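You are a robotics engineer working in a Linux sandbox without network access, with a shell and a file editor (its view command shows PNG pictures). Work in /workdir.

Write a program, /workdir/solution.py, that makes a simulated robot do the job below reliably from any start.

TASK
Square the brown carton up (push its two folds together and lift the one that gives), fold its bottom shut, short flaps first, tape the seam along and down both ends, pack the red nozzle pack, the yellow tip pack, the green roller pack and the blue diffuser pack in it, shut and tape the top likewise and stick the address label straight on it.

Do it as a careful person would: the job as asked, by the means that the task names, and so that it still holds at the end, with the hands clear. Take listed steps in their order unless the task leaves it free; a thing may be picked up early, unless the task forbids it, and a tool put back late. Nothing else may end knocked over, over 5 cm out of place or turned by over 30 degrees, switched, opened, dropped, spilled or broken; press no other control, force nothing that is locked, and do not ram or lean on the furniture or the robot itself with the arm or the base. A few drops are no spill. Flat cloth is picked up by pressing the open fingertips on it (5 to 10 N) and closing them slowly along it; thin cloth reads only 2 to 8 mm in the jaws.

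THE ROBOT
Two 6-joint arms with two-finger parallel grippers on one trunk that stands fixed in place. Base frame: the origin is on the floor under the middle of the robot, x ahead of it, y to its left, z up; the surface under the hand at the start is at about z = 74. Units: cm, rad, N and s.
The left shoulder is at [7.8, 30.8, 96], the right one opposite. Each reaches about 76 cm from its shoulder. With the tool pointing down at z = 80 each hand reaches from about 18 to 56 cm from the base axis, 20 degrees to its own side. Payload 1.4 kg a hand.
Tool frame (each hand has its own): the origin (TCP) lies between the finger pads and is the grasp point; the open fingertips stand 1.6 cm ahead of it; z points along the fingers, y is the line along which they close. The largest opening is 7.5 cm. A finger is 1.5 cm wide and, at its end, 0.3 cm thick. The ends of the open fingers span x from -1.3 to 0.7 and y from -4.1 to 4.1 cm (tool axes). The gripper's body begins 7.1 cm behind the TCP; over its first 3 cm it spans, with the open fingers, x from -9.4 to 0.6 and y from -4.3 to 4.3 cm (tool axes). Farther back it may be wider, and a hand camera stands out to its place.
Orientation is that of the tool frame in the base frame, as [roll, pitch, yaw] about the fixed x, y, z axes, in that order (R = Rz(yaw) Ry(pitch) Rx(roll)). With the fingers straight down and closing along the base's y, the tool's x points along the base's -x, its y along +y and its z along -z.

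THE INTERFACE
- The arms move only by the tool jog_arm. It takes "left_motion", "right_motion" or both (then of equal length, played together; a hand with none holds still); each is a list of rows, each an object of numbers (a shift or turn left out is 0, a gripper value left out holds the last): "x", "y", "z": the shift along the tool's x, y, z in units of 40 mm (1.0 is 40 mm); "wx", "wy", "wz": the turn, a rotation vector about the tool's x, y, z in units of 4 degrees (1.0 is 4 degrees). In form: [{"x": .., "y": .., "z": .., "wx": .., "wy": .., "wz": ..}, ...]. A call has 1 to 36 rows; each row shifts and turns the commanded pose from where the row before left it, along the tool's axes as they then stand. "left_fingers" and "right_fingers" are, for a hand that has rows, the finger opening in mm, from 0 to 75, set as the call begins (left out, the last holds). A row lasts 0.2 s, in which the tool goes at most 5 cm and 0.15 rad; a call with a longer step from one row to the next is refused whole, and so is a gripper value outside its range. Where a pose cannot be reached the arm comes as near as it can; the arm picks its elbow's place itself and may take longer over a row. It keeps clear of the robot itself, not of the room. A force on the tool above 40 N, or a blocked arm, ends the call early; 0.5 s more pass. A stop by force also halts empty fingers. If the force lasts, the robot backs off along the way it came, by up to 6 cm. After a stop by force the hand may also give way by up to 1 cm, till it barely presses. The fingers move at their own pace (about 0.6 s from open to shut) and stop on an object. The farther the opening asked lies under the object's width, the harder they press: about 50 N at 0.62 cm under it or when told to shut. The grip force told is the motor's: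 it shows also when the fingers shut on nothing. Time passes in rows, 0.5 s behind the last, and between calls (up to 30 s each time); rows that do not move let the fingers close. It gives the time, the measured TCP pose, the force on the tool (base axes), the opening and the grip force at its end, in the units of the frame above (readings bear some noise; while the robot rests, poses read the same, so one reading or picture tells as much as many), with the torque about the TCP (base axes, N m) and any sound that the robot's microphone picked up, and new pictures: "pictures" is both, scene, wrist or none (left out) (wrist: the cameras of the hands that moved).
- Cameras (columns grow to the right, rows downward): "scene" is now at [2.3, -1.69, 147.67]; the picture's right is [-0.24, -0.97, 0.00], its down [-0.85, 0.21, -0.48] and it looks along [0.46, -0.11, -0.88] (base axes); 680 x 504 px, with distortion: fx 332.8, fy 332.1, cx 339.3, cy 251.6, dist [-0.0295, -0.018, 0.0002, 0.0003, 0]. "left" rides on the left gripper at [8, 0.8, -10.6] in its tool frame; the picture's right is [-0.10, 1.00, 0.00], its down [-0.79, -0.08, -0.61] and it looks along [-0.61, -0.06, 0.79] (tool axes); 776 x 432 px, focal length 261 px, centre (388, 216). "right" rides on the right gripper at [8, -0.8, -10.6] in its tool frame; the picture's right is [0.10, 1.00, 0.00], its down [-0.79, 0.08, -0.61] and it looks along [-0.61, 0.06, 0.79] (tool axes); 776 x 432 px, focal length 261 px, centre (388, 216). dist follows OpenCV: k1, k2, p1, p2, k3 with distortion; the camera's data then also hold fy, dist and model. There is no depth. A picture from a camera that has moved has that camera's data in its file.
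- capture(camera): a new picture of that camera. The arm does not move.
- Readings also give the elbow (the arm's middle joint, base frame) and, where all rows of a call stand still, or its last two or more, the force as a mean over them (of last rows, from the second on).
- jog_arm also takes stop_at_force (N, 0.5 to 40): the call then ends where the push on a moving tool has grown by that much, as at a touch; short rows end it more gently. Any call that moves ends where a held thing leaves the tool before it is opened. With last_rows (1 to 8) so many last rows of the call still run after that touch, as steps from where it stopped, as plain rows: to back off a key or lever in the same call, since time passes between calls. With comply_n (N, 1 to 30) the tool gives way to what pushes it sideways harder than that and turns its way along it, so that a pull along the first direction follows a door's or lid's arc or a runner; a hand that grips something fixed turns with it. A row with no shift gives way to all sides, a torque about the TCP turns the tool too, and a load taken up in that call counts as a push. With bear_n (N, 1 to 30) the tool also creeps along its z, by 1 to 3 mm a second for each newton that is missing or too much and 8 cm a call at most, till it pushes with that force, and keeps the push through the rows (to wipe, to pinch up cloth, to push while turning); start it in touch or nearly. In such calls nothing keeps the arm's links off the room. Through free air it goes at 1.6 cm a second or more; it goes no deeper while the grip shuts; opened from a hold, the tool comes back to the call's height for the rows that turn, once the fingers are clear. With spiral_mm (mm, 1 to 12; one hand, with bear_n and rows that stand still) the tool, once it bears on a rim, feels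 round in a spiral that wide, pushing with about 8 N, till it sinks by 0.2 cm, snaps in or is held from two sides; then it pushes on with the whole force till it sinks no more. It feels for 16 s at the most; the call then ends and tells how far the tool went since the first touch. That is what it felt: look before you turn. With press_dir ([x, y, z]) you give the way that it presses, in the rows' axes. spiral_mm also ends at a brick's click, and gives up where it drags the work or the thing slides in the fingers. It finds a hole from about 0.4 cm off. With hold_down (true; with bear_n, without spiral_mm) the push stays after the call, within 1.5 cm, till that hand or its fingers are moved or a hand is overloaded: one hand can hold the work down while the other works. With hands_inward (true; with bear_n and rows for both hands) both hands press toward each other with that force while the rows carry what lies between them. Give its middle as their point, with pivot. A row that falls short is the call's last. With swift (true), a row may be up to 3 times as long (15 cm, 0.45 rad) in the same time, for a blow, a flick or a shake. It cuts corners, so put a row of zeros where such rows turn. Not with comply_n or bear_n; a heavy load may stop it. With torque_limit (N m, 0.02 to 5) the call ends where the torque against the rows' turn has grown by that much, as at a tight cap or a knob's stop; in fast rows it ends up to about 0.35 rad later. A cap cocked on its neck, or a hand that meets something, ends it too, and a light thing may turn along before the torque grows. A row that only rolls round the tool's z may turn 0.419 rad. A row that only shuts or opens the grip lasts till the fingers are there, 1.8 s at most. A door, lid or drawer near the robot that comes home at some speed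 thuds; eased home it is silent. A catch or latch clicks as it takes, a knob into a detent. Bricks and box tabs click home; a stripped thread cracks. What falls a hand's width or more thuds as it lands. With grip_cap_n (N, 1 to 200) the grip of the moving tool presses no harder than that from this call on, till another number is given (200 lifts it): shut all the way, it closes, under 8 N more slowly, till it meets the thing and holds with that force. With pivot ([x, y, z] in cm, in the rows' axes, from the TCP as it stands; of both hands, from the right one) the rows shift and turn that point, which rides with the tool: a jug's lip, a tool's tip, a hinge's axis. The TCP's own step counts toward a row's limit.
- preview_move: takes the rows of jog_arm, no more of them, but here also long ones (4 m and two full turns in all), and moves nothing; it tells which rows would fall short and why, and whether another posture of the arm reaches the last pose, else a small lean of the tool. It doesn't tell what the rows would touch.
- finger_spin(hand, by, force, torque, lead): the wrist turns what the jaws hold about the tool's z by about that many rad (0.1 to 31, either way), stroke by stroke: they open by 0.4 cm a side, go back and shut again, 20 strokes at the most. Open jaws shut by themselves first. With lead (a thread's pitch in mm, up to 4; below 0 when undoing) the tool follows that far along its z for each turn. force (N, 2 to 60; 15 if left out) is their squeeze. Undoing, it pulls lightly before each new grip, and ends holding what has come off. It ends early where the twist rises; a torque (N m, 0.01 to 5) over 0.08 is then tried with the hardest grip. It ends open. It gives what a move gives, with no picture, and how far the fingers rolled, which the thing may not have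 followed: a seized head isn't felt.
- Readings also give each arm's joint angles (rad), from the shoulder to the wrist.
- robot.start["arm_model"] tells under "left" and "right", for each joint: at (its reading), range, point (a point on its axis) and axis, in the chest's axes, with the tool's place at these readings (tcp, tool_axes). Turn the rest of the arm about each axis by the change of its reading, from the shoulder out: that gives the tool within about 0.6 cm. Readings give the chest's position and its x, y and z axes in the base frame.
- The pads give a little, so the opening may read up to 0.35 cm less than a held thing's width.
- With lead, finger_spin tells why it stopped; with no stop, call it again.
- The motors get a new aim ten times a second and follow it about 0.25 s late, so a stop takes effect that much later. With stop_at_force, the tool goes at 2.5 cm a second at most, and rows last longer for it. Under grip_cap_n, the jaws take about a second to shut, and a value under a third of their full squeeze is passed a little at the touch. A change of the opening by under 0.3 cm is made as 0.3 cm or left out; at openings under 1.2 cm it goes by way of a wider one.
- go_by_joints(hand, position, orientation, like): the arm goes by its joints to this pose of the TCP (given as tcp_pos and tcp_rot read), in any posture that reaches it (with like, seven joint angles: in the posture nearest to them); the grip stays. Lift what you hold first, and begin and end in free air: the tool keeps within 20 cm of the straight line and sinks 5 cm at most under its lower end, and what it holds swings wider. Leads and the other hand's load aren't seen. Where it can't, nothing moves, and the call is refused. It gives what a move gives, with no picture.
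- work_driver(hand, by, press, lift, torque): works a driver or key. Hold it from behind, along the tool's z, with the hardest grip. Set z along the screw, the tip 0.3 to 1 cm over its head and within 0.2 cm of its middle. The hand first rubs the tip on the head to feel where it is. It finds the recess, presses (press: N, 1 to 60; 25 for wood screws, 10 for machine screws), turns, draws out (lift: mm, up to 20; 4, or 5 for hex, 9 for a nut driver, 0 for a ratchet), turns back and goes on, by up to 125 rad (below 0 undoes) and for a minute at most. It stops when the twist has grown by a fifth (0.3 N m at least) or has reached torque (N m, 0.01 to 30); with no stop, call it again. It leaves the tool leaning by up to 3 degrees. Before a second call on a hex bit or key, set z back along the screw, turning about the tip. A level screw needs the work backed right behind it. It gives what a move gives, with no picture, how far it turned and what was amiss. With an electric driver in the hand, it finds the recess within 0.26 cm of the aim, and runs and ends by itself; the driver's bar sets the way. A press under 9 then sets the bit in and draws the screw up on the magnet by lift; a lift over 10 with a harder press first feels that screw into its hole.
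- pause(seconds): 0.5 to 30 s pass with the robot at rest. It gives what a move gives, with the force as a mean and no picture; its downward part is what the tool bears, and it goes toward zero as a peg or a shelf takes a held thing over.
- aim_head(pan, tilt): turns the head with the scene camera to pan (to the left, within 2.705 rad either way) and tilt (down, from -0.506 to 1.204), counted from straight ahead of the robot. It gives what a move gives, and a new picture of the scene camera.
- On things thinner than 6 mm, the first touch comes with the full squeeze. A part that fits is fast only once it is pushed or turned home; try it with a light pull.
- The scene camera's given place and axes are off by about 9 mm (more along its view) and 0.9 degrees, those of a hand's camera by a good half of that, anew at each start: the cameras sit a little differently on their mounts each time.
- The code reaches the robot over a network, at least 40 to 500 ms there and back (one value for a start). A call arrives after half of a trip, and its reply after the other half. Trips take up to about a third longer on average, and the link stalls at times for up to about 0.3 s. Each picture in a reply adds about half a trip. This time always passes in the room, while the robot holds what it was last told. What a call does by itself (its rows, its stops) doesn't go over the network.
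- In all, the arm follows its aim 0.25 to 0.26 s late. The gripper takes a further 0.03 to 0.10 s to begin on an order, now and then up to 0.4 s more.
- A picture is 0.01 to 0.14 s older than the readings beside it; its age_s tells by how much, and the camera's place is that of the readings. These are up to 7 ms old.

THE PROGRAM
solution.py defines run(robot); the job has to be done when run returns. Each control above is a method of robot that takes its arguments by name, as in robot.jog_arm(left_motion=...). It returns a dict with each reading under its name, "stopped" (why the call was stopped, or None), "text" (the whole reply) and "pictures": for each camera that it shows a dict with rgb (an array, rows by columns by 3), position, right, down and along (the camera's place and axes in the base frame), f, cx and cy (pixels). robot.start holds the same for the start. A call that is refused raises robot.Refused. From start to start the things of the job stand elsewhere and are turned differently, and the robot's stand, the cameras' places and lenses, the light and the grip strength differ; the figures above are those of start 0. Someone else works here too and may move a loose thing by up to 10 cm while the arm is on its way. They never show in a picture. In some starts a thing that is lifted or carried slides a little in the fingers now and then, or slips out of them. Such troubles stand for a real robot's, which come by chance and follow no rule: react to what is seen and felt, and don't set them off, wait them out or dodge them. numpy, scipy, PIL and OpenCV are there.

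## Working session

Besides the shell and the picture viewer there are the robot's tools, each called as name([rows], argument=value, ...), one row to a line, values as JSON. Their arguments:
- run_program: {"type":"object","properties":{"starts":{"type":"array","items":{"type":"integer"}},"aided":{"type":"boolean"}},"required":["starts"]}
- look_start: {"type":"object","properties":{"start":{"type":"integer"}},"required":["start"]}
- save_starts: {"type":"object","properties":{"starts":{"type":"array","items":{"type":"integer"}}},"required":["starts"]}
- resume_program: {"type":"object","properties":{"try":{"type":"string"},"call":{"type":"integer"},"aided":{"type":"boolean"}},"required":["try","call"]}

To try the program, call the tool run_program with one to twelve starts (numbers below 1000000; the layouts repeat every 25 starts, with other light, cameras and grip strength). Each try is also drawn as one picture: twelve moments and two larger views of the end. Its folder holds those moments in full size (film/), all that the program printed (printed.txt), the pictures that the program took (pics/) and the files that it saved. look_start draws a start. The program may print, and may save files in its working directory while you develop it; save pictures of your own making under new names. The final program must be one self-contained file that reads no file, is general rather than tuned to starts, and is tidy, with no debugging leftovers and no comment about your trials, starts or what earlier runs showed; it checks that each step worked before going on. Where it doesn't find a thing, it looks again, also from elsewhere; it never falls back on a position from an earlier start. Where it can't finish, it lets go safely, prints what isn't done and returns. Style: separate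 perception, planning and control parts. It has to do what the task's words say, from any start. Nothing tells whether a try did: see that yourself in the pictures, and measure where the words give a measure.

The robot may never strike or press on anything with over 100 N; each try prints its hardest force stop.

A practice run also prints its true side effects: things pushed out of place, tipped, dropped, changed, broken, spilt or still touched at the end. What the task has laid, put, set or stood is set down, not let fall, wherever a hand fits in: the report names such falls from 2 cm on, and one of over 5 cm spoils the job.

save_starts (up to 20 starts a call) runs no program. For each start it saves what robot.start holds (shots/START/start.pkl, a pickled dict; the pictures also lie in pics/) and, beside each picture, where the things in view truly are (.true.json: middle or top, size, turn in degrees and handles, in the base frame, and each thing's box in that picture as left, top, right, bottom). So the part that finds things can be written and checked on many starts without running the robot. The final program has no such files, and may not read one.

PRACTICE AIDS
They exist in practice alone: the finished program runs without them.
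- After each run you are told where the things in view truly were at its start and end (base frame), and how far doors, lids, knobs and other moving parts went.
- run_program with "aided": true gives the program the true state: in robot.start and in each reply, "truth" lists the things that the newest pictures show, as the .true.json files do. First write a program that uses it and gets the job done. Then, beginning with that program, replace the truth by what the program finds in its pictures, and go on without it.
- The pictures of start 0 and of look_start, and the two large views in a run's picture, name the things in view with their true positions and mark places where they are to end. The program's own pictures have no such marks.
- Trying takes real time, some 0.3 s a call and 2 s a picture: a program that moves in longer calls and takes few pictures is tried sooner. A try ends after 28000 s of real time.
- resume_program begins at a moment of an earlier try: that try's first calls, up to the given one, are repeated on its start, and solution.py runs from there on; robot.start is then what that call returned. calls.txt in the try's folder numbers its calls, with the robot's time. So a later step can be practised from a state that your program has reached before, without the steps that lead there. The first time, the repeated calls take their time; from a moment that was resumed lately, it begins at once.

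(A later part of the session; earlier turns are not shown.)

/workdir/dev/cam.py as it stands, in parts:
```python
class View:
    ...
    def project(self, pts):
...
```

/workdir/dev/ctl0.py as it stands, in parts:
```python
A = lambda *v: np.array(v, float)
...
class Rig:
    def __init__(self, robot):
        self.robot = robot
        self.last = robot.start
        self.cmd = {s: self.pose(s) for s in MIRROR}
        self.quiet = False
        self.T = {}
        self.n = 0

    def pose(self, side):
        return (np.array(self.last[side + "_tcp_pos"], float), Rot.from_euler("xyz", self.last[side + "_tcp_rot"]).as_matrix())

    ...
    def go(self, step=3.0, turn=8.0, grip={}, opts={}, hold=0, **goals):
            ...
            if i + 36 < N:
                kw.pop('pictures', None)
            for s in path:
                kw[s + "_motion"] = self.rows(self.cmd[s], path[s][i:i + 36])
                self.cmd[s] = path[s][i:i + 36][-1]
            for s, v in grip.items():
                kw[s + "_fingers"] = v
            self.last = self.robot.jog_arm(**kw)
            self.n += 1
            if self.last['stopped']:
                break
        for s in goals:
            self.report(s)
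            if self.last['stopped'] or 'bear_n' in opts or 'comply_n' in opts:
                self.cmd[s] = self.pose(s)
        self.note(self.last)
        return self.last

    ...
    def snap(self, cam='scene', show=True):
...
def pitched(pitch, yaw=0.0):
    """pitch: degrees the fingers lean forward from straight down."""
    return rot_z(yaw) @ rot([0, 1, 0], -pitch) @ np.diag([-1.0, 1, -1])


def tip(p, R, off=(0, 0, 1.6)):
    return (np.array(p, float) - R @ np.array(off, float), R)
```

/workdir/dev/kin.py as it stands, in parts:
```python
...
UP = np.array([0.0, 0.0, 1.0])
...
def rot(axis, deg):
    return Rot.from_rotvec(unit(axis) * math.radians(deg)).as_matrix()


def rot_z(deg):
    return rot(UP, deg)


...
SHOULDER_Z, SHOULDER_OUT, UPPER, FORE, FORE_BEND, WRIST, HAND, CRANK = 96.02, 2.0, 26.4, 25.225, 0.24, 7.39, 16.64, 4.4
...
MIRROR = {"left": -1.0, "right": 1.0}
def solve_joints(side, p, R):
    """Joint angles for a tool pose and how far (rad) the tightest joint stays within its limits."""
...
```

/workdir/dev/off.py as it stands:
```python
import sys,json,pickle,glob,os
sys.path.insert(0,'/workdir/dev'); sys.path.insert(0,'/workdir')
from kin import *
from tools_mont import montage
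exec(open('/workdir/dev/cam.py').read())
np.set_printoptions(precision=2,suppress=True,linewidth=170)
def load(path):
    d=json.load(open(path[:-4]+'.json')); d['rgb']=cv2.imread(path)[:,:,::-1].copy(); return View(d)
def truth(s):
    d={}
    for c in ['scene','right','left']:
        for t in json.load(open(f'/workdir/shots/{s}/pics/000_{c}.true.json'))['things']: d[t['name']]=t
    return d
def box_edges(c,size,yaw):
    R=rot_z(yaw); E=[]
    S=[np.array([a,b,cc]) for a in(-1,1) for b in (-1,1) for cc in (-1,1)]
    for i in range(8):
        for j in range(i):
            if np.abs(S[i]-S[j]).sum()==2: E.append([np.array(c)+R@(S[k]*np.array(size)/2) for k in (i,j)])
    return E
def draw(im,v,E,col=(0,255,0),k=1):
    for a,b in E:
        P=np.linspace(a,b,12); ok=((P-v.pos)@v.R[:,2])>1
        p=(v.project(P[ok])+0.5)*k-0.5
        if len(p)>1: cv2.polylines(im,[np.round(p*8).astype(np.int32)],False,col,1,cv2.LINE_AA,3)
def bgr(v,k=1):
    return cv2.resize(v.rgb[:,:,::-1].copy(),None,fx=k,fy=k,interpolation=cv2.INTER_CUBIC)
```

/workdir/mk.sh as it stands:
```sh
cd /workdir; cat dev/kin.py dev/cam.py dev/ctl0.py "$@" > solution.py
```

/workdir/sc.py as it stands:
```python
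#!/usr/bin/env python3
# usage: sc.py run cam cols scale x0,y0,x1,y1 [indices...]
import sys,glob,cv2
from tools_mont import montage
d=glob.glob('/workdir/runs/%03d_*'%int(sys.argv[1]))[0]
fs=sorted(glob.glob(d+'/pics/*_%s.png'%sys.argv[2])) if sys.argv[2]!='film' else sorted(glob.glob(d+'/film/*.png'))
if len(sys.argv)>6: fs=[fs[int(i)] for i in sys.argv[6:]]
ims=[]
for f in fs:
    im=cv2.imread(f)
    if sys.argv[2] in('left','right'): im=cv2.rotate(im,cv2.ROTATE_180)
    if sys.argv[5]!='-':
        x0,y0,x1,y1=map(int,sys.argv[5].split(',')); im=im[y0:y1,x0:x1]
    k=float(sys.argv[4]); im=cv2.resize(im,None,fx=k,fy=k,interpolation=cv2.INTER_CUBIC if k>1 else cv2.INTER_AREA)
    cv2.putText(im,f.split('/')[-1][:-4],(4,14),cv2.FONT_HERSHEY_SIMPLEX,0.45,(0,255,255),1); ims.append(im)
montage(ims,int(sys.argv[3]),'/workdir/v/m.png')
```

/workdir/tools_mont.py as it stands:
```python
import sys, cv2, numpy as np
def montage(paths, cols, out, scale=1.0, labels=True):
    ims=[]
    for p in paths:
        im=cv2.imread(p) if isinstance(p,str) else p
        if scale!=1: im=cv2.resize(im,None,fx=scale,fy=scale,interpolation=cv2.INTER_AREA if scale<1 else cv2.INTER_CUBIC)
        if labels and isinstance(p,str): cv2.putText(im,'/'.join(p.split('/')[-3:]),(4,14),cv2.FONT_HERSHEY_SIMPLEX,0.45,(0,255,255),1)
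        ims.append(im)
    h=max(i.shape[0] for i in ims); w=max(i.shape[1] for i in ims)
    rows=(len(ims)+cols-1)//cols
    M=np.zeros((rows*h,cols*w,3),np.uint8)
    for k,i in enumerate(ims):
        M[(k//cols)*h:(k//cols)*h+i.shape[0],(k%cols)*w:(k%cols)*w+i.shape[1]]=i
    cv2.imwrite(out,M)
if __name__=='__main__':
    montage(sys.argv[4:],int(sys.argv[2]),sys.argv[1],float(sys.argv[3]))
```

resume_program(try="006_start4", call=26, aided=true)

```text
start 4: the program ran to its end; ended at 59 s after 22 calls; force stops 0; side effects: pk carton left is still touched; pk carton right is still touched; pk tips is still touched; picture: runs/008_start4/film.png
truly, at the start (base frame, cm): brown carton middle [41.4, -6.8, 74.2], turned -93.0 degrees; red nozzle pack middle [61.3, -0.6, 75.5], turned 33.0 degrees; brown carton inside top [36.9, -6.6, 81.8], turned -93.0 degrees; yellow tip pack middle [41.9, 13.9, 75.4], turned -52.0 degrees; green roller pack middle [30.9, 11.7, 75.6], turned 7.0 degrees; blue diffuser pack middle [47.0, 24.9, 75.5], turned -159.0 degrees; address label middle [59.0, 13.0, 81.5], turned -90.0 degrees; brown carton back bottom flap middle [31.8, -21.4, 75.1], turned to 0.0 degrees (shut 90.0, open 0.0); brown carton front bottom flap middle [32.5, -6.4, 74.2], turned to 0.0 degrees (shut 90.0, open 0.0); brown carton left bottom flap middle [33.1, -2.9, 74.8], turned to 0.0 degrees (shut 90.0, open 0.0); brown carton back wall middle [40.7, -21.8, 75.1], turned to 178.0 degrees (shut 90.0, open 0.0); brown carton left wall middle [41.6, -3.3, 74.8], turned to 2.0 degrees (shut 90.0, open 0.0); brown carton back top flap middle [49.6, -22.2, 75.1], turned to 0.0 degrees (shut 90.0, open 0.0); brown carton front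 top flap middle [50.3, -7.2, 74.2], turned to 0.0 degrees (shut 90.0, open 0.0); brown carton left top flap middle [50.0, -3.7, 74.8], turned to 0.0 degrees (shut 90.0, open 0.0); label feeder middle [61.6, 13.0, 77.7], turned -90.0 degrees
truly, at the end (base frame, cm): brown carton middle [40.0, -5.7, 75.3], turned -94.0 degrees; red nozzle pack middle [61.3, -0.6, 75.5], turned 33.0 degrees; brown carton inside top [35.6, -4.7, 82.9], turned -94.0 degrees; yellow tip pack middle [42.2, 14.0, 75.4], turned -51.0 degrees; green roller pack middle [30.9, 11.7, 75.6], turned 7.0 degrees; blue diffuser pack middle [47.0, 24.9, 75.5], turned -159.0 degrees; address label middle [59.0, 13.0, 81.5], turned -90.0 degrees; brown carton right wall middle [38.8, -21.9, 81.9], turned to 41.3 degrees (shut 90.0, open 0.0); brown carton left wall middle [40.4, 0.2, 80.0], turned to 41.3 degrees (shut 90.0, open 0.0); brown carton left top flap middle [48.9, -0.4, 80.0], turned to 0.0 degrees (shut 90.0, open 0.0); brown carton right top flap middle [47.3, -22.4, 81.9], turned to 1.1 degrees (shut 90.0, open 0.0); brown carton back wall middle [39.2, -15.9, 86.6], turned to 138.7 degrees (shut 90.0, open 0.0); brown carton right bottom flap middle [30.4, -21.3, 81.9], turned to -0.0 degrees (shut 90.0, open 0.0); brown carton left bottom flap middle [31.9, 0.8, 80.0], turned to 0.0 degrees (shut 90.0, open 0.0); brown carton back top flap middle [48.1, -16.5, 86.6], turned to 0.0 degrees (shut 90.0, open 0.0); brown carton front top flap middle [48.8, -6.3, 75.3], turned to 0.9 degrees (shut 90.0, open 0.0)
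truly, parts that move: brown carton back bottom flap turns from 90 (shut) to 0 (open) degrees: 0 at the start, 0 to 0 on the way, 0 at the end; brown carton front bottom flap turns from 90 (shut) to 0 (open) degrees: 0 at the start, 0 to 1.3 on the way, 1.1 at the end; brown carton left bottom flap turns from 90 (shut) to 0 (open) degrees: 0 at the start, 0 to 0 on the way, 0 at the end; brown carton back wall turns from 90 (shut) to 0 (open) degrees: 178 at the start, 93.5 to 178 on the way, 138.7 at the end; brown carton left wall turns from 90 (shut) to 0 (open) degrees: 2 at the start, 2 to 86.5 on the way, 41.3 at the end; brown carton back top flap turns from 90 (shut) to 0 (open) degrees: 0 at the start, 0 to 0 on the way, 0 at the end; brown carton front top flap turns from 90 (shut) to 0 (open) degrees: 0 at the start, 0 to 1.1 on the way, 0.9 at the end; brown carton left top flap turns from 90 (shut) to 0 (open) degrees: 0 at the start, 0 to 0 on the way, 0 at the end
'babof': -0.0, 'batf': -0.0}
#3 l [41.8  5.9 76.3] e [0.18 0.12 1.22] [-0.5  1.2  0.4] F [0.0, 2.0, 4.0] g 0.0  
   #4 ([41.5, -6.8, 74.9], -94.0, 4) {'lw': 86.5, 'rw': 86.5, 'ltf': 0.0, 'rbof': -0.0, 'rtf': -0.0, 'lbof': 0.0, 'baw': 93.5, 'babof': -0.0, 'batf': -0.0}
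#5 r [ 40.3 -22.7  87.6] e [ 0.05 -0.29 -0.13] [-0.9 -0.2 -0.3] F [-2.5, 1.1, 0.5] g 0.0  
   #6 ([40.9, -6.8, 74.9], -91.0, 4) {'lw': 76.9, 'ltf': 0.0, 'rbof': -0.0, 'rtf': -0.0, 'baw': 103.1, 'lbof': 0.0, 'ftf': 1.1, 'babof': -0.0, 'batf': 0.0}
#7 r [ 40.6 -17.3  87.8] e [ 0.19 -0.53 -0.21] [-0.7 -0.1 -0.7] F [3.7, -3.5, -0.8] g 0.0  
   #8 ([39.6, -5.8, 79.9], -99.0, 24) {'rw': 56.9, 'rtf': -0.0, 'lw': 56.9, 'ltf': 0.0, 'lbof': 0.0, 'rbof': -0.0, 'baw': 123.1, 'batf': -0.0, 'ftf': 1.1}
#9 r [ 40.1 -26.5  85.9] e [-0.12 -0.04 -0.14] [-0.6  0.1  0.1] F [-2.3, 0.3, 0.5] g 0.0  
   #10 ([39.5, -6.6, 76.3], -99.0, 8) {'lw': 43.2, 'ltf': 0.0, 'batf': 0.0, 'baw': 136.8, 'lbof': 0.0, 'rbof': -0.0, 'ftf': 1.1, 'fbof': 0.9, 'babof': -0.0}
#11 r [ 40.7 -14.8  87.1] e [ 0.7  -1.1   0.24] [-1.  -0.9 -1.5] F [1.6, -5.3, 2.3] g 0.0  
   #12 ([39.7, -5.1, 80.9], -100.0, 31) {'rw': 42.0, 'lw': 42.0, 'rtf': -0.0, 'ltf': 0.0, 'baw': 138.0, 'batf': 0.0, 'lbof': 0.0, 'ftf': 1.0, 'rbof': -0.0}
#13 r [ 40.1 -26.5  85.9] e [-0.05 -0.06 -0.1 ] [-0.6  0.   0.1] F [-0.5, 0.3, -0.6] g 0.0  
   #14 ([39.2, -6.4, 76.5], -101.0, 9) {'lw': 40.9, 'batf': 0.0, 'ltf': 0.0, 'baw': 139.1, 'lbof': 0.0, 'ftf': 1.0, 'rbof': -0.0, 'fbof': 1.3, 'babof': 0.0}
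#15 r [ 40.8 -12.5  85.9] e [ 0.05 -0.31 -0.27] [-1.4  0.1 -0.4] F [-0.1, -0.5, -0.3] g 0.0  
   #16 ([39.2, -4.5, 81.6], -103.0, 35) {'lw': 37.5, 'ltf': 0.0, 'rw': 37.5, 'ftf': 0.9, 'rtf': 0.8, 'baw': 142.5, 'batf': 0.0, 'lbof': 0.0, 'fbof': 1.3}
#17 r [ 40.1 -26.5  85.9] e [-0.11 -0.11 -0.14] [-0.7  0.1 -0. ] F [-1.8, 1.2, -0.5] g 0.0  
   #18 ([39.4, -5.7, 75.3], -96.0, 6) {'lw': 41.3, 'ltf': 0.0, 'baw': 138.7, 'batf': 0.0, 'lbof': 0.0, 'rbof': -0.0, 'ftf': 0.9, 'babof': 0.0, 'fbof': 1.2}
#19 r [ 40.9 -10.5  84.2] e [ 0.21 -0.26  0.2 ] [ 0.  -0.3 -0.1] F [-0.2, 0.1, 0.6] g 0.0  
   #20 ([39.8, -3.9, 81.1], -96.0, 40) {'lw': 34.5, 'ltf': 0.0, 'ftf': 0.9, 'rw': 34.5, 'baw': 145.5, 'lbof': 0.0, 'rtf': 1.1, 'batf': 0.0, 'fbof': 1.1}
#21 r [ 40.1 -26.5  85.9] e [-0.06 -0.1  -0.24] [-0.6  0.1  0.1] F [-1.6, 0.4, -0.6] g 0.0  
   #22 ([40.0, -5.7, 75.3], -94.0, 6) {'lw': 41.3, 'ltf': 0.0, 'baw': 138.7, 'rbof': -0.0, 'lbof': 0.0, 'batf': 0.0, 'ftf': 0.9, 'babof': 0.0, 'fbof': 1.1}
```

```bash
cd /workdir; python3 - <<'EOF'
exec(open('/workdir/dev/off.py').read()); exec(open('/workdir/dev/ctl0.py').read())
print('radial range of TCP from arm base (margin>0.08), camera inward')
for z in (76,80,85,92,98,105,112):
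    row=[]
    for pitch in (-20,0,15,30,45,60,75,90,105):
        ok=[r for r in range(5,85) if solve_joints('right',A(6+r,-30,z),pitched(pitch))[1]>0.08 and abs(solve_joints('right',A(6+r,-30,z),pitched(pitch))[0][0])<0.1]
        row.append('%d:%s'%(pitch,'%d-%d'%(ok[0],ok[-1]) if ok else '-'))
    print(z,'  '.join(row))
EOF
```

```text
radial range of TCP from arm base (margin>0.08), camera inward
76 -20:5-39  0:8-48  15:14-54  30:21-60  45:27-66  60:33-71  75:48-73  90:60-74  105:68-72
80 -20:5-38  0:5-47  15:11-53  30:19-60  45:26-66  60:32-71  75:45-74  90:59-75  105:68-73
85 -20:5-35  0:5-46  15:5-52  30:8-59  45:22-65  60:30-71  75:37-74  90:55-76  105:67-75
92 -20:5-27  0:5-42  15:5-50  30:5-57  45:12-63  60:19-69  75:33-74  90:46-76  105:63-76
98 -20:-  0:10-35  15:7-47  30:6-54  45:9-61  60:15-68  75:22-73  90:35-76  105:58-77
105 -20:-  0:-  15:16-38  30:10-49  45:9-57  60:13-64  75:18-70  90:23-74  105:35-76
112 -20:-  0:-  15:-  30:19-41  45:11-51  60:13-60  75:15-67  90:19-72  105:23-75
```

```bash
cd /workdir; cat >> dev/off.py <<'EOF'
def rectify(v,origin,R,xr,yr,z,k=30):
    xs=np.arange(xr[0],xr[1],1/k); ys=np.arange(yr[1],yr[0],-1/k)
    X,Y=np.meshgrid(xs,ys); P=np.stack([X,Y,0*X],-1)@R.T+np.array([origin[0],origin[1],z])
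    p=v.project(P).astype(np.float32)
    im=cv2.remap(v.rgb[:,:,::-1].copy(),p[...,0],p[...,1],cv2.INTER_CUBIC)
    for x in range(int(np.ceil(xr[0])),int(xr[1])+1):
        for y in range(int(np.ceil(yr[0])),int(yr[1])+1):
            cv2.circle(im,(int((x-xr[0])*k),int((yr[1]-y)*k)),3 if x%5==0 and y%5==0 else 1,(255,255,0) if x or y else (255,0,255),-1)
    return im
EOF
python3 - <<'EOF'
exec(open('/workdir/dev/off.py').read())
ims=[]
for f,o,z in [('runs/004_start4/pics/008_right.png',(43.9,-53.6),79.4),('runs/004_start4/pics/004_scene.png',(43.9,-53.6),79.0),('runs/003_start1/pics/013_right.png',(53.9,-53.6),78.6),('runs/004_start4/pics/006_right.png',(43.9,-53.6),79.4)]:
    ims.append(rectify(load(f),o,rot_z(10),(-17,18),(-9,9),z,24))
montage(ims,2,'v/m.png')
EOF
```

```text
(no output)
```

View /workdir/v/m.png

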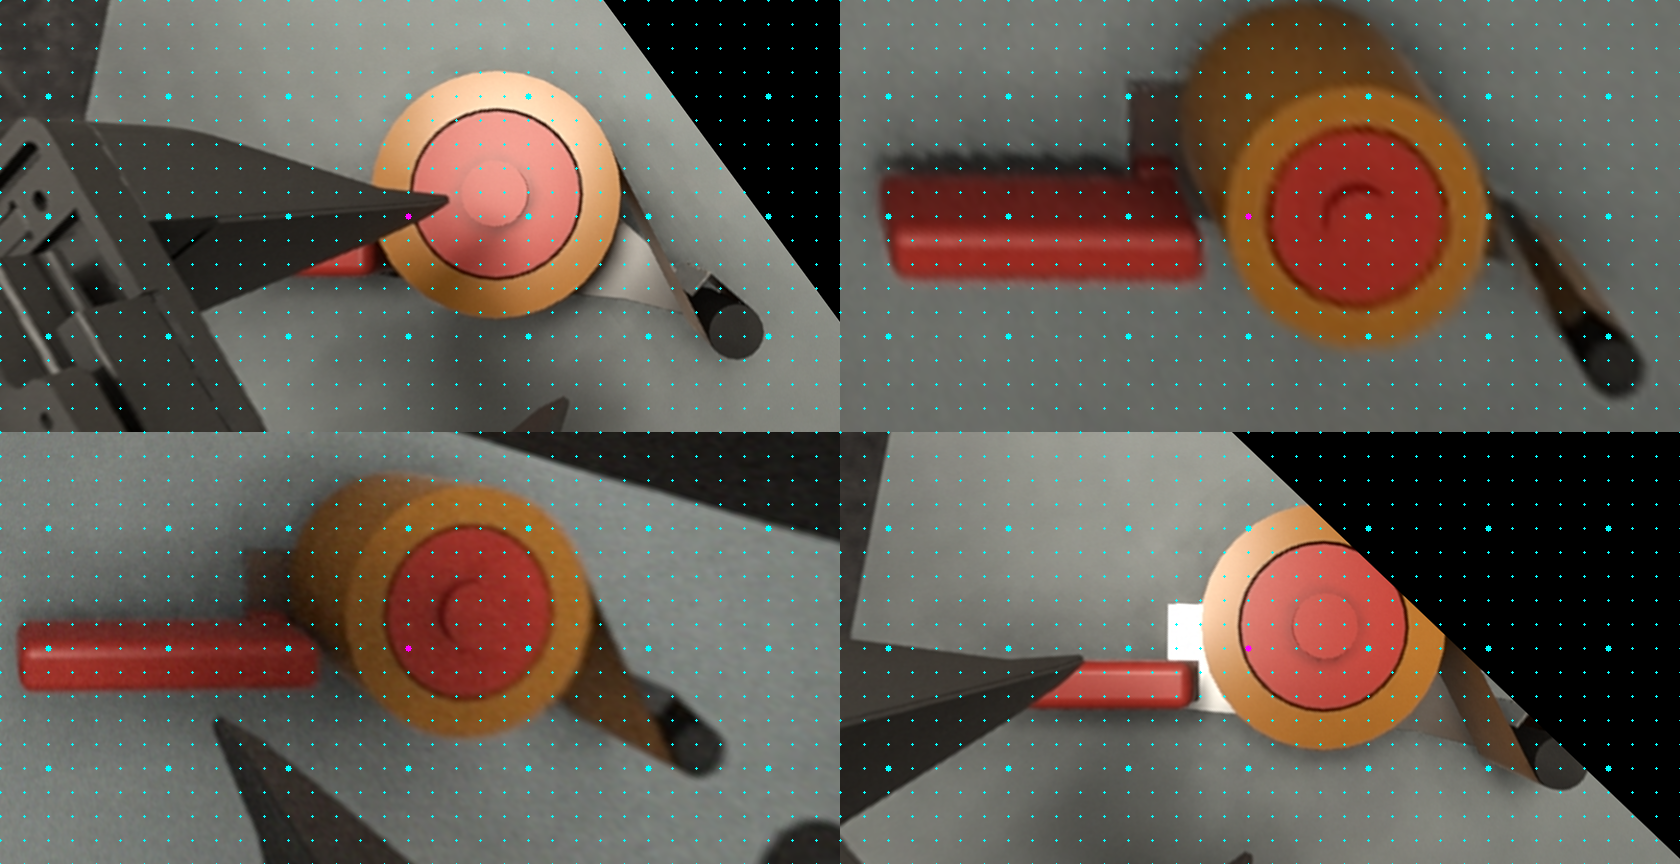

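```bash
cd /workdir; cat > dev/reach1.py <<'EOF'
exec(open('/workdir/dev/off.py').read()); exec(open('/workdir/dev/ctl0.py').read())
def gun_R(m,lam):
    h=np.cross(UP,m)  # hand side
    back=UP*math.cos(math.radians(lam))+m*math.sin(math.radians(lam))
    x=-back; return np.column_stack([x,np.cross(h,x),h])
def path(c,yaw,top):
    m=rot_z(yaw)@A(1,0,0); out=[]
    for s,z,lam in [(-14,-5,-15),(-12,0,-10),(-6,1,10),(0,1,30),(6,1,50),(12,0,60),(12,-5,62),(12,-5,25)]:
        out.append((A(c[0],c[1],top+z)+m*s,gun_R(m,lam)))
    return out
def margin(c,yaw,tau,side=0,flip=0):
    Rt=rot_z(flip)@pitched(tau) if not flip else rot_z(180)@pitched(-tau)
    Rt=rot([1,0,0],side)@Rt
    return min(solve_joints('right',p+R@A(-19.65,3.3,-0.7),R@Rt)[1] for top in (84.5,92) for p,R in path(c,yaw,top))
for flip in (0,180):
  for tau in (0,15,30,45):
    res=[]
    for cx in (40,45,50,55,60):
        for cy in (-25,-20,-15,-10,-5,0,5):
            b=max((margin((cx,cy),yaw,tau,0,flip),yaw) for yaw in range(60,260,10))
            res.append((round(float(b[0]),2),cx,cy,b[1]))
    print(flip,tau,sorted(res,reverse=True)[:8])
EOF
time python3 dev/reach1.py
```

```text
0 0 [(-0.91, 60, 5, 160), (-0.91, 60, 0, 160), (-0.91, 60, -5, 160), (-0.91, 60, -10, 160), (-0.91, 60, -15, 160), (-0.91, 60, -20, 160), (-0.91, 60, -25, 160), (-0.91, 55, 5, 170)]
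0 15 [(-0.44, 40, -20, 170), (-0.48, 55, -20, 150), (-0.53, 50, -10, 160), (-0.57, 40, 5, 180), (-0.58, 55, -25, 140), (-0.6, 50, 0, 170), (-0.61, 50, -15, 150), (-0.62, 50, -5, 170)]
0 30 [(-0.39, 45, -20, 150), (-0.39, 40, -15, 160), (-0.42, 50, -25, 140), (-0.42, 40, -5, 170), (-0.43, 45, -10, 160), (-0.45, 50, -15, 150), (-0.46, 45, -25, 140), (-0.47, 40, -20, 150)]
0 45 [(-0.58, 50, -20, 140), (-0.58, 45, -15, 150), (-0.58, 45, -20, 150), (-0.63, 40, -5, 170), (-0.64, 45, 0, 160), (-0.64, 40, 0, 170), (-0.65, 45, -5, 160), (-0.66, 50, -5, 150)]
180 0 [(0.62, 60, -10, 110), (0.58, 60, -20, 100), (0.58, 60, -25, 90), (0.57, 60, -5, 120), (0.57, 55, 0, 120), (0.57, 50, 5, 130), (0.57, 50, 0, 120), (0.56, 55, -10, 110)]
180 15 [(0.64, 55, -20, 110), (0.6, 50, -15, 120), (0.59, 55, -15, 110), (0.58, 55, -25, 100), (0.58, 50, -10, 120), (0.57, 45, -5, 130), (0.57, 40, 5, 140), (0.56, 45, 0, 140)]
180 30 [(0.36, 50, -20, 110), (0.36, 40, 0, 140), (0.36, 40, -5, 140), (0.35, 45, -5, 130), (0.35, 45, -20, 120), (0.33, 50, -15, 110), (0.33, 45, -15, 120), (0.32, 50, -25, 100)]
180 45 [(0.1, 40, -10, 130), (0.09, 40, -20, 120), (0.03, 45, -25, 110), (0.03, 40, -15, 130), (0.01, 45, -15, 120), (-0.04, 40, -25, 110), (-0.1, 45, -20, 120), (-0.11, 50, -20, 110)]
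real	0m5.701s
user	0m5.830s
sys	0m0.023s
```

```bash
cd /workdir && cat >> dev/ctl0.py <<'EOF'


def gun_R(m, lam):
    h = np.cross(UP, m)
    x = -(UP * math.cos(math.radians(lam)) + m * math.sin(math.radians(lam)))
    return np.column_stack([x, np.cross(h, x), h])


def joints_pose(side, q):
    m = MIRROR[side]
    pitch = q[1] + q[2] + q[3]
    Rp = rot_z(math.degrees(m * q[0]))
    r = SHOULDER_OUT + UPPER * math.sin(q[1]) + FORE * math.sin(q[1] + q[2] - FORE_BEND) + WRIST * math.sin(pitch)
    h = UPPER * math.cos(q[1]) + FORE * math.cos(q[1] + q[2] - FORE_BEND) + WRIST * math.cos(pitch)
    R = Rp @ Rot.from_euler("YXZ", [pitch, m * (q[4] - math.pi / 2), m * q[5]]).as_matrix()
    w = np.array([6.01, -30.0 * m, SHOULDER_Z]) + Rp @ np.array([r, 0, h])
    return w + HAND * R[:, 2] + CRANK * R[:, 0], R


def jpath(side, a, b, n=8):
    qa, qb = solve_joints(side, *a)[0], solve_joints(side, *b)[0]
    return [joints_pose(side, qa + (qb - qa) * t) for t in np.arange(1, n) / n] + [b]


CAM_POS = {"left": np.array([8, 0.8, -10.6]), "right": np.array([8, -0.8, -10.6])}
EOF
cat > dev/e3.py <<'EOF'
def run(robot):
    r = Rig(robot)
    G0=A(43.9,-53.6,76.9); Rg=rot_z(10)
    P=G0+Rg@A(-5.8,-1.75,-0.8)
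    Rt=pitched(-12,180)
    R1=rot_z(28)@Rt
    r.go(left=(A(30,35,98),pitched(10,0)), right=jpath('right',r.cmd['right'],(P+A(0,0,12),R1)), opts=dict(pictures='wrist'))
    r.go(right=(P,R1),step=1.5, opts=dict(pictures='wrist'))
    r.go(right=(P,R1),grip=dict(right=0),hold=5, opts=dict(pictures='wrist')); r.snap(); print(r.T.get('red tape gun'), r.last['right_grasp_force'])
    r.go(right=(P+A(0,0,15),R1),step=1.5, opts=dict(pictures='wrist')); r.snap(); print(r.T.get('red tape gun'))
    m=rot_z(110)@A(1,0,0); c=A(48,-14,75.3)
    def gp(s,z,lam):
        R=gun_R(m,lam); return (c+m*s+UP*(z+1.2)+R@A(-19.95,3.3,-0.8),R@Rt)
    r.go(right=jpath('right',r.cmd['right'],gp(-10,8,10)),step=2,turn=5, opts=dict(pictures='wrist')); r.snap(); print(r.T.get('red tape gun'))
    r.go(left=(A(46,14,86),pitched(10,-85)), opts=dict(pictures='wrist'))
    for z in (2,0,-2,-4):
        r.go(right=gp(-10,z,10),step=1); r.snap('left',False); print(r.T.get('red tape gun'))
    for s in (-7,-4,0):
        r.go(right=gp(s,-4,10),step=1); r.snap('left',False); r.snap()
    r.go(right=gp(2,3,10),step=1); r.snap('left',False); r.snap()
    print(r.last['text'])
EOF
./mk.sh dev/e3.py; python3 - <<'EOF'
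exec(open('/workdir/dev/off.py').read()); exec(open('/workdir/dev/ctl0.py').read())
for s in MIRROR:
    q=A(.3,.5,1.2,.4,1.0,.7); print(solve_joints(s,*joints_pose(s,q)))
P=A(43.9,-53.6,76.9)+rot_z(10)@A(-5.8,-1.75,-0.8); print(solve_joints('right',P,rot_z(28)@pitched(-12,180)), pitched(-12,180)[:,2])
EOF
```

```text
(array([0.3, 0.5, 1.2, 0.4, 1. , 0.7]), 0.4858893814846758)
(array([0.3, 0.5, 1.2, 0.4, 1. , 0.7]), 0.4858893814846758)
(array([-0.86,  0.75,  1.77,  0.57,  1.37,  1.79]), np.float64(0.26481229161571873)) [ 0.21 -0.   -0.98]
```

run_program(starts=[4], aided=true)

```text
start 4: the program ran to its end; ended at 40 s after 30 calls; force stops 0; side effects: pk gun is still touched; picture: runs/009_start4/film.png
truly, at the start (base frame, cm): brown carton middle [41.4, -6.8, 74.2], turned -93.0 degrees; red nozzle pack middle [61.3, -0.6, 75.5], turned 33.0 degrees; brown carton inside top [36.9, -6.6, 81.8], turned -93.0 degrees; yellow tip pack middle [41.9, 13.9, 75.4], turned -52.0 degrees; green roller pack middle [30.9, 11.7, 75.6], turned 7.0 degrees; blue diffuser pack middle [47.0, 24.9, 75.5], turned -159.0 degrees; address label middle [59.0, 13.0, 81.5], turned -90.0 degrees; brown carton back bottom flap middle [31.8, -21.4, 75.1], turned to 0.0 degrees (shut 90.0, open 0.0); brown carton front bottom flap middle [32.5, -6.4, 74.2], turned to 0.0 degrees (shut 90.0, open 0.0); brown carton left bottom flap middle [33.1, -2.9, 74.8], turned to 0.0 degrees (shut 90.0, open 0.0); brown carton back wall middle [40.7, -21.8, 75.1], turned to 178.0 degrees (shut 90.0, open 0.0); brown carton left wall middle [41.6, -3.3, 74.8], turned to 2.0 degrees (shut 90.0, open 0.0); brown carton back top flap middle [49.6, -22.2, 75.1], turned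 to 0.0 degrees (shut 90.0, open 0.0); brown carton front top flap middle [50.3, -7.2, 74.2], turned to 0.0 degrees (shut 90.0, open 0.0); brown carton left top flap middle [50.0, -3.7, 74.8], turned to 0.0 degrees (shut 90.0, open 0.0); label feeder middle [61.6, 13.0, 77.7], turned -90.0 degrees
truly, at the end (base frame, cm): brown carton middle [31.1, -5.8, 74.2], turned -94.0 degrees; red nozzle pack middle [61.3, -0.6, 75.5], turned 33.0 degrees; brown carton inside top [26.7, -5.4, 81.8], turned -94.0 degrees; yellow tip pack middle [41.9, 13.9, 75.4], turned -52.0 degrees; green roller pack middle [30.9, 11.7, 75.6], turned 7.0 degrees; blue diffuser pack middle [47.0, 24.9, 75.5], turned -159.0 degrees; address label middle [59.0, 13.0, 81.5], turned -90.0 degrees; red tape gun middle [47.2, -15.0, 90.5], turned -81.0 degrees; label feeder middle [61.6, 13.0, 77.7], turned -90.0 degrees; brown carton left top flap middle [39.9, -2.9, 74.8], turned to 0.0 degrees (shut 90.0, open 0.0); brown carton front top flap middle [40.0, -6.4, 74.2], turned to 0.0 degrees (shut 90.0, open 0.0); brown carton back top flap middle [38.9, -21.3, 75.1], turned to 0.5 degrees (shut 90.0, open 0.0); brown carton left wall middle [31.4, -2.3, 74.8], turned to 2.0 degrees (shut 90.0, open 0.0); brown carton back wall middle [30.1, -20.7, 75.1], turned to 178.0 degrees (shut 90.0, open 0.0); brown carton left bottom flap middle [22.9, -1.6, 74.8], turned to 0.0 degrees (shut 90.0, open 0.0); brown carton front bottom flap middle [22.3, -5.1, 74.2], turned to 0.0 degrees (shut 90.0, open 0.0)
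truly, parts that move: brown carton back bottom flap turns from 90 (shut) to 0 (open) degrees: 0 at the start, 0 to 0 on the way, 0 at the end; brown carton front bottom flap turns from 90 (shut) to 0 (open) degrees: 0 at the start, 0 to 0 on the way, 0 at the end; brown carton left bottom flap turns from 90 (shut) to 0 (open) degrees: 0 at the start, 0 to 0 on the way, 0 at the end; brown carton back wall turns from 90 (shut) to 0 (open) degrees: 178 at the start, 178 to 178 on the way, 178 at the end; brown carton left wall turns from 90 (shut) to 0 (open) degrees: 2 at the start, 2 to 2 on the way, 2 at the end; brown carton back top flap turns from 90 (shut) to 0 (open) degrees: 0 at the start, 0 to 0.5 on the way, 0.5 at the end; brown carton front top flap turns from 90 (shut) to 0 (open) degrees: 0 at the start, 0 to 0 on the way, 0 at the end; brown carton left top flap turns from 90 (shut) to 0 (open) degrees: 0 at the start, 0 to 0 on the way, 0 at the end
, 100.0]]}
#13 r [ 52.1 -22.9  96.7] e [-0.31  0.05 -0.25] [ 0.8  1.1 -0.3] F [0.6, -0.7, 1.7] g 2.18  
{'name': 'red tape gun', 'centre': [52.7, -25.4, 91.1], 'size': [30.7, 12.5, 5.8], 'yaw': -45.0, 'tilt': 94, 'foot_top_z': [74.8, 107.4], 'handles': [[50.9, -22.7, 100.0]]}
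#15 r [ 52.1 -22.9  94.7] e [0.43 0.14 1.61] [ 1.2 -2.9 -0.2] F [1.4, -0.9, 2.4] g 2.18  
{'name': 'red tape gun', 'centre': [53.9, -25.3, 91.1], 'size': [30.7, 12.5, 5.8], 'yaw': -31.0, 'tilt': 98, 'foot_top_z': [74.6, 107.6], 'handles': [[51.5, -22.6, 99.9]]}
#17 r [ 52.1 -22.9  92.7] e [0.74 0.08 2.56] [ 1.1 -4.6 -0.2] F [-2.2, -0.2, 4.3] g 2.18  
{'name': 'red tape gun', 'centre': [54.4, -25.3, 90.1], 'size': [30.7, 12.5, 5.8], 'yaw': -28.0, 'tilt': 100, 'foot_top_z': [73.6, 106.6], 'handles': [[51.7, -22.6, 98.8]]}
#19 r [ 51.1 -20.1  92.7] e [ 1.04 -0.16  2.56] [ 0.6 -5.3 -0.6] F [1.3, -0.7, 2.5] g 2.18  
   #21 ([40.8, -6.6, 74.2], -96.0, 0) {'batf': 0.5, 'lw': 2.0, 'ltf': 0.0, 'baw': 178.0, 'lbof': 0.0, 'ftf': 0.0, 'fbof': 0.0}
#22 r [ 50.  -17.3  92.7] e [ 0.98 -0.12  2.59] [ 0.9 -5.4 -0.7] F [1.5, -0.3, 0.9] g 2.18  
   #24 ([40.4, -6.5, 74.2], -96.0, 0) {'batf': 0.5, 'lw': 2.0, 'ltf': 0.0, 'ftf': 0.0, 'baw': 178.0, 'lbof': 0.0, 'fbof': 0.0}
#25 r [ 48.7 -13.5  92.7] e [ 0.88 -0.1   2.62] [ 1.6 -5.2 -1. ] F [2.3, -0.5, 0.7] g 2.18  
   #27 ([38.5, -6.1, 74.2], -96.0, 0) {'ltf': 0.0, 'lw': 2.0, 'batf': 0.5, 'ftf': 0.0, 'baw': 178.0, 'lbof': 0.0, 'fbof': 0.0}
#28 r [ 48.  -11.6  99.7] e [-1.22 -0.52 -3.65] [-2.5  6.3  0.2] F [1.2, -0.5, -7.6] g 2.18  
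   #30 ([31.1, -5.8, 74.2], -94.0, 0) {'ltf': 0.0, 'ftf': 0.0, 'batf': 0.5, 'lw': 2.0, 'baw': 178.0, 'lbof': 0.0, 'fbof': 0.0}
time_s: 40.1
left_tcp_pos: [46.06, 14.14, 86.16]
left_tcp_rot: [3.134, 0.177, 1.66]
left_contact_force: [-0.7, 0.9, 0.1]
left_wrist_torque: [-0.03, -0.06, 0.04]
left_finger_gap: 7.51
left_grasp_force: 0.1
left_joint angles: [0.407, 0.674, 0.0, 1.375, 1.002, 1.419, -1.066]
left_elbow: [22.99, 22.71, 116.58]
right_tcp_pos: [46.77, -12.17, 96.07]
right_tcp_rot: [-2.639, 1.199, -2.295]
right_contact_force: [1.2, -0.5, -7.6]
right_wrist_torque: [0.18, -0.08, 0.01]
right_finger_gap: 2.18
right_grasp_force: 52.2
right_joint angles: [0.485, 0.028, 0.0, 2.398, -0.525, 1.733, -0.131]
right_elbow: [8.4, -28.71, 122.4]
right joints allow a turn about the tool's z of: [2.094, -1.92]
chest position: [0.02, 0.0, 95.99]
chest axes: [[1.0, 0.0, -0.0001], [0.0, 1.0, 0.0], [0.0001, 0.0, 1.0]]
head pan, tilt: [0.044, 1.026]
```

```bash
cd /workdir; head -16 runs/009_start4/printed.txt | cut -c1-170; ./sc.py 9 left 2 1.0 - 2 5 7 9; cp v/m.png v/a.png;  ./sc.py 9 right 3 0.6 - 2 3 5; cp v/m.png v/b.png; ./sc.py 9 scene 3 1.3 250,80,620,370 3 -2 -1; python3 - <<'EOF'
import cv2,numpy as np
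ims=[cv2.imread('/workdir/v/'+f) for f in ('a.png','b.png','m.png')]
w=max(i.shape[1] for i in ims)
cv2.imwrite('/workdir/v/m.png',np.vstack([np.pad(i,((0,0),(0,w-i.shape[1]),(0,0))) for i in ims]))
EOF
```

```text
#1 l [30. 35. 98.] e [0.   0.   0.08] [ 0.1  0.2 -0. ] F [1.1, 0.3, 0.4] g 7.51  
#1 r [ 38.5 -56.3  88.1] e [-0.12  0.04 -0.03] [-0.2 -0.   0.1] F [-2.2, 4.3, -0.4] g 7.51  
#2 r [ 38.5 -56.3  76.1] e [-0.04 -0.14  0.2 ] [-0.3 -0.1  0.1] F [-0.7, 1.8, 1.2] g 7.51  
#3 r [ 38.5 -56.3  76.1] e [ 0.2  -0.37  0.31] [-1.  -0.4 -0.2] F [0.3, -0.2, 1.6] g 2.18  
   #4 ([41.4, -6.8, 74.2], -93.0, 0) {'baw': 178.0, 'babof': 0.0, 'batf': 0.0, 'lbof': 0.0}
{'name': 'red tape gun', 'centre': [43.1, -52.7, 76.9], 'size': [30.7, 12.5, 5.8], 'yaw': 28.0, 'tilt': 1, 'foot_top_z': [74.0, 79.9], 'handles': [[35.7, -58.7, 76.9]]} 5
#5 r [ 38.5 -56.3  91.1] e [-1.06  0.04 -1.79] [-0.1  3.7 -0.1] F [0.1, -0.3, -6.0] g 2.18  
   #6 ([41.4, -6.8, 74.2], -93.0, 0) {'rw': 2.0, 'rbof': -0.0, 'baw': 178.0, 'babof': 0.0, 'batf': 0.0, 'lbof': 0.0}
{'name': 'red tape gun', 'centre': [41.8, -52.2, 89.5], 'size': [30.7, 12.5, 5.8], 'yaw': 28.0, 'tilt': 4, 'foot_top_z': [85.5, 93.5], 'handles': [[34.4, -58.2, 90.0]]}
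#8 r [ 52.1 -22.9 104.7] e [-1.25 -0.13 -3.99] [ 0.1  8.1 -0.4] F [-2.4, -1.5, -4.6] g 2.18  
   #9 ([41.4, -6.8, 74.2], -93.0, 0) {'batf': 0.0, 'baw': 178.0, 'ftf': 0.0, 'babof': 0.0, 'ltf': 0.0, 'lw': 2.0, 'fbof': 0.0, 'lbof': 0.0}
{'name': 'red tape gun', 'centre': [50.9, -25.7, 95.2], 'size': [30.7, 12.5, 5.8], 'yaw': -90.0, 'tilt': 87, 'foot_top_z': [79.0, 111.3], 'handles': [[50.3, -22.8, 104.2]
#10 l [46. 14. 86.] e [0.02 0.15 0.14] [ 0.  -0.3  0.2] F [-4.8, 1.1, 0.1] g 7.51  
#11 r [ 52.1 -22.9  98.7] e [-0.97 -0.14 -2.25] [ 0.4  5.  -0.4] F [-0.5, 0.1, 0.0] g 2.18  
{'name': 'red tape gun', 'centre': [51.6, -25.5, 91.0], 'size': [30.7, 12.5, 5.8], 'yaw': -66.0, 'tilt': 90, 'foot_top_z': [74.9, 107.1], 'handles': [[50.5, -22.7, 100.0]
#13 r [ 52.1 -22.9  96.7] e [-0.31  0.05 -0.25] [ 0.8  1.1 -0.3] F [0.6, -0.7, 1.7] g 2.18  
```

View /workdir/v/m.png

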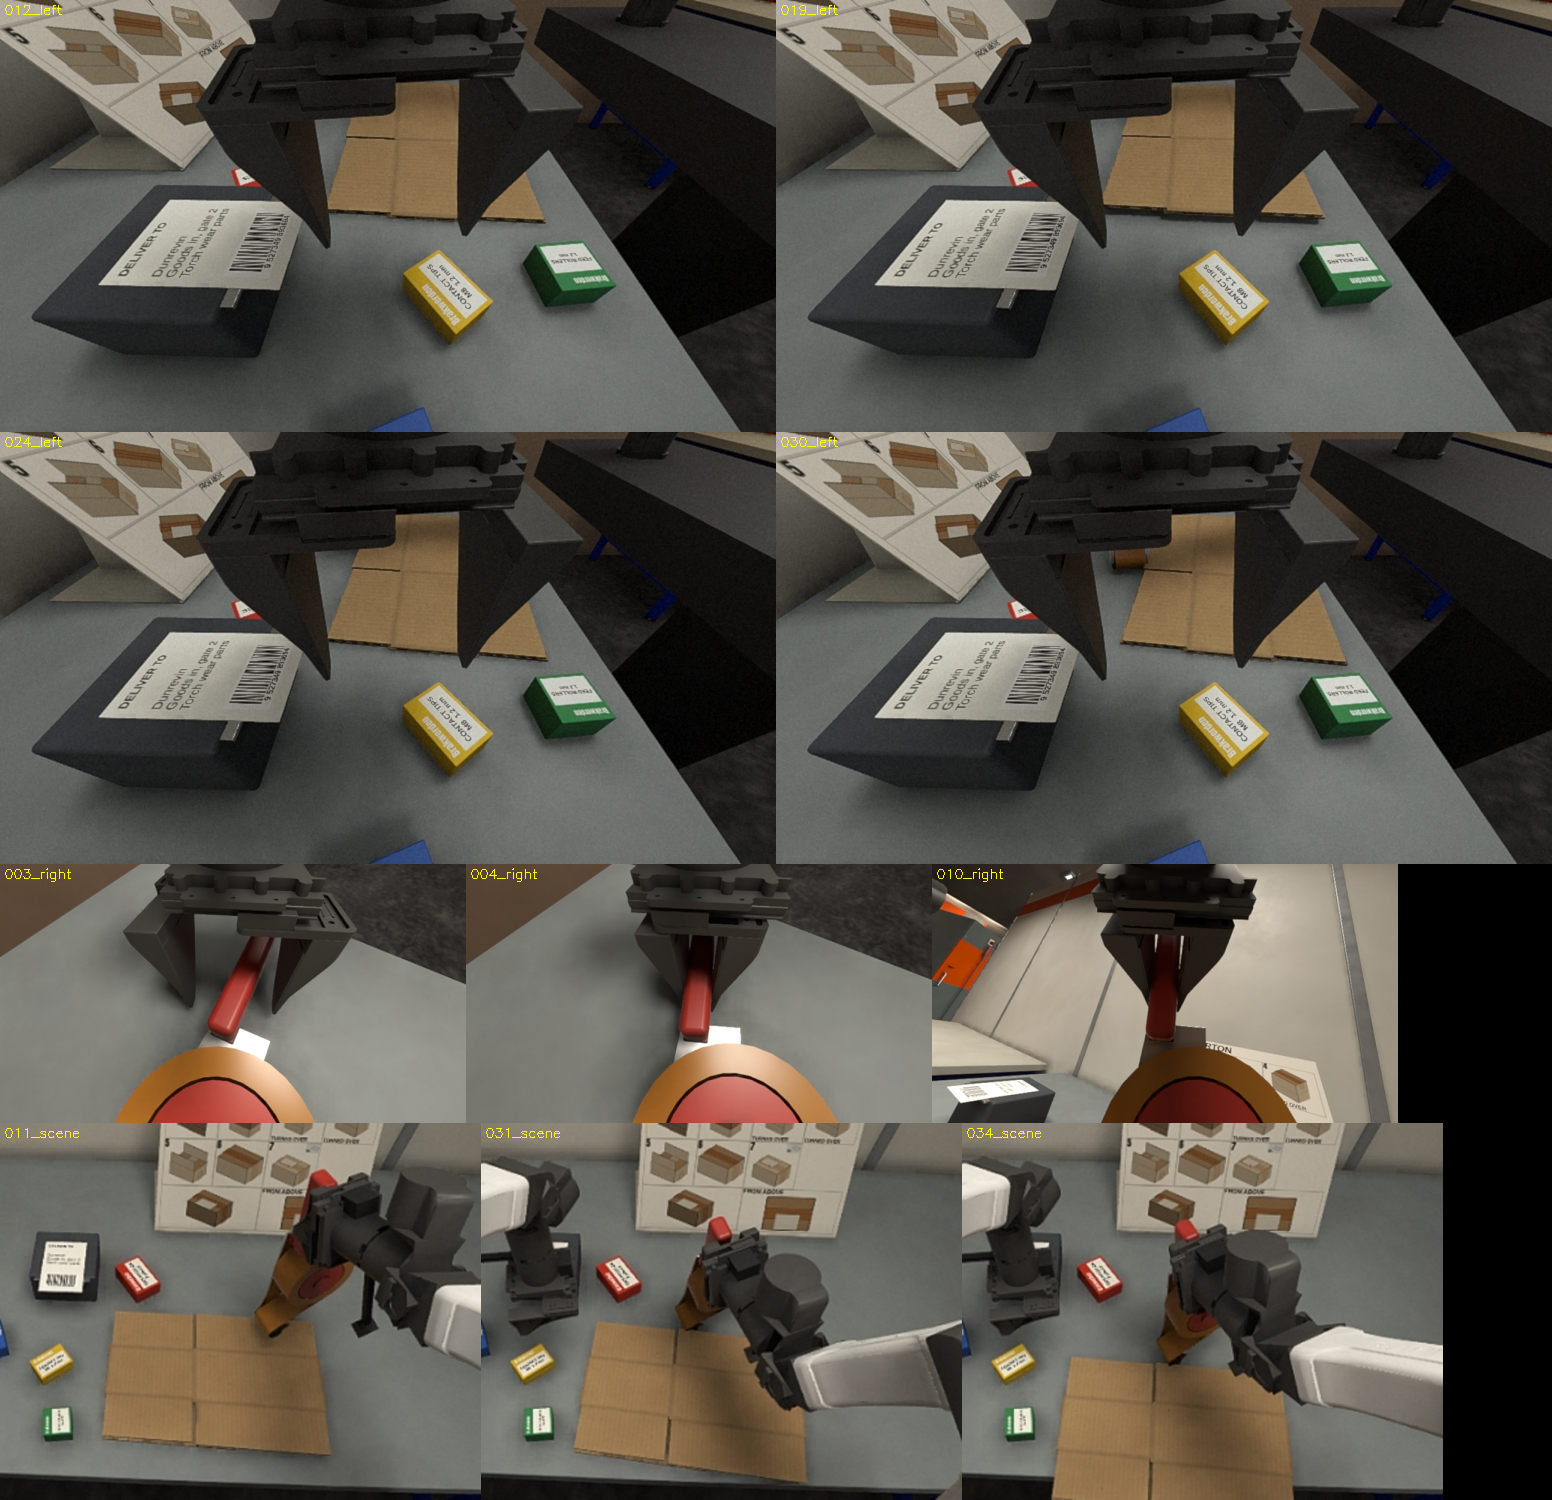

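```bash
cd /workdir && python3 - <<'EOF'
import re
s=open('dev/ctl0.py').read()
s=s.replace("""            self.n += 1
            if self.last['stopped']:""","""            self.n += 1
            self.log.append((self.n, dict(self.cmd), {k: v for k, v in self.last.items() if k not in ('pictures', 'text')}))
            import pickle
            pickle.dump(self.log, open('log.pkl', 'wb'))
            if self.last['stopped']:""").replace("        self.n = 0\n","        self.n = 0\n        self.log = []\n")
s+='''

KP = A(80, 80, 80, 10, 10, 10)


def jacobian(side, q):
    p, R = joints_pose(side, q)
    J = np.zeros((6, 6))
    for i in range(6):
        p2, R2 = joints_pose(side, q + np.eye(6)[i] * 1e-5)
        J[:3, i] = (p2 - p) / 1e-3
        J[3:, i] = Rot.from_matrix(R2 @ R.T).as_rotvec() / 1e-5
    return J


def loaded(side, pose, loads):
    """command that puts the tool at pose while outer forces (point, force) act on it"""
    q = solve_joints(side, *pose)[0]
    w = sum(np.r_[f, np.cross((p - pose[0]) / 100, f)] for p, f in loads)
    return joints_pose(side, q - jacobian(side, q).T @ w / KP)
'''
open('dev/ctl0.py','w').write(s)
EOF
cat > dev/e3.py <<'EOF'
def run(robot):
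    r = Rig(robot)
    G0=A(43.9,-53.6,76.9); Rg=rot_z(10)
    P=G0+Rg@A(-5.8,-1.75,-0.8)
    Rt=pitched(-12,180)
    R1=rot_z(28)@Rt
    r.cmd['right']=(P+A(0,0,15),R1)
    m=rot_z(120)@A(1,0,0); c=A(42,-16,75.3)
    def gp(s,z,lam,F=0,T=0):
        R=gun_R(m,lam); o=c+m*s+UP*(z+1.2); pose=(o+R@A(-19.95,3.3,-0.8),R@Rt)
        r.want=pose
        return loaded('right',pose,[(o+R@A(-12,4,0),A(0,0,-5.0)),(o-UP*1.2,UP*F-m*T)])
    def rep():
        p,R=r.pose('right'); g=r.T['red tape gun']
        print('     want err',(p-r.want[0]).round(2),np.degrees(Rot.from_matrix(R@r.want[1].T).as_rotvec()).round(1),g['centre'],g['yaw'],g['tilt'],g['handles'])
    RL=pitched(5,-90)
    r.go(right=jpath('right',r.cmd['right'],gp(-10,8,10)),left=tip(A(46,0,85),RL),step=2,turn=5); r.snap(); rep()
    r.go(left=tip(A(46,0,72.5),RL),step=1.5, opts=dict(pictures='wrist'))
    r.go(right=gp(-10,1,10),step=1); r.snap(); rep()
    for F in (3,8):
        r.go(right=gp(-10,0,10,F),step=1); r.snap('left',False); rep()
    for s in (-7,-4,0,4):
        r.go(right=gp(s,0,10,8,2),step=0.7); r.snap('left',False); r.snap(); rep()
    for s,z in ((6,1),(8,3),(10,6)):
        r.go(right=gp(s,z,10,0,2),step=0.7); r.snap('left',False); r.snap(); rep()
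    print(r.last['text'][-300:])
EOF
./mk.sh dev/e3.py
```

```text
(no output)
```

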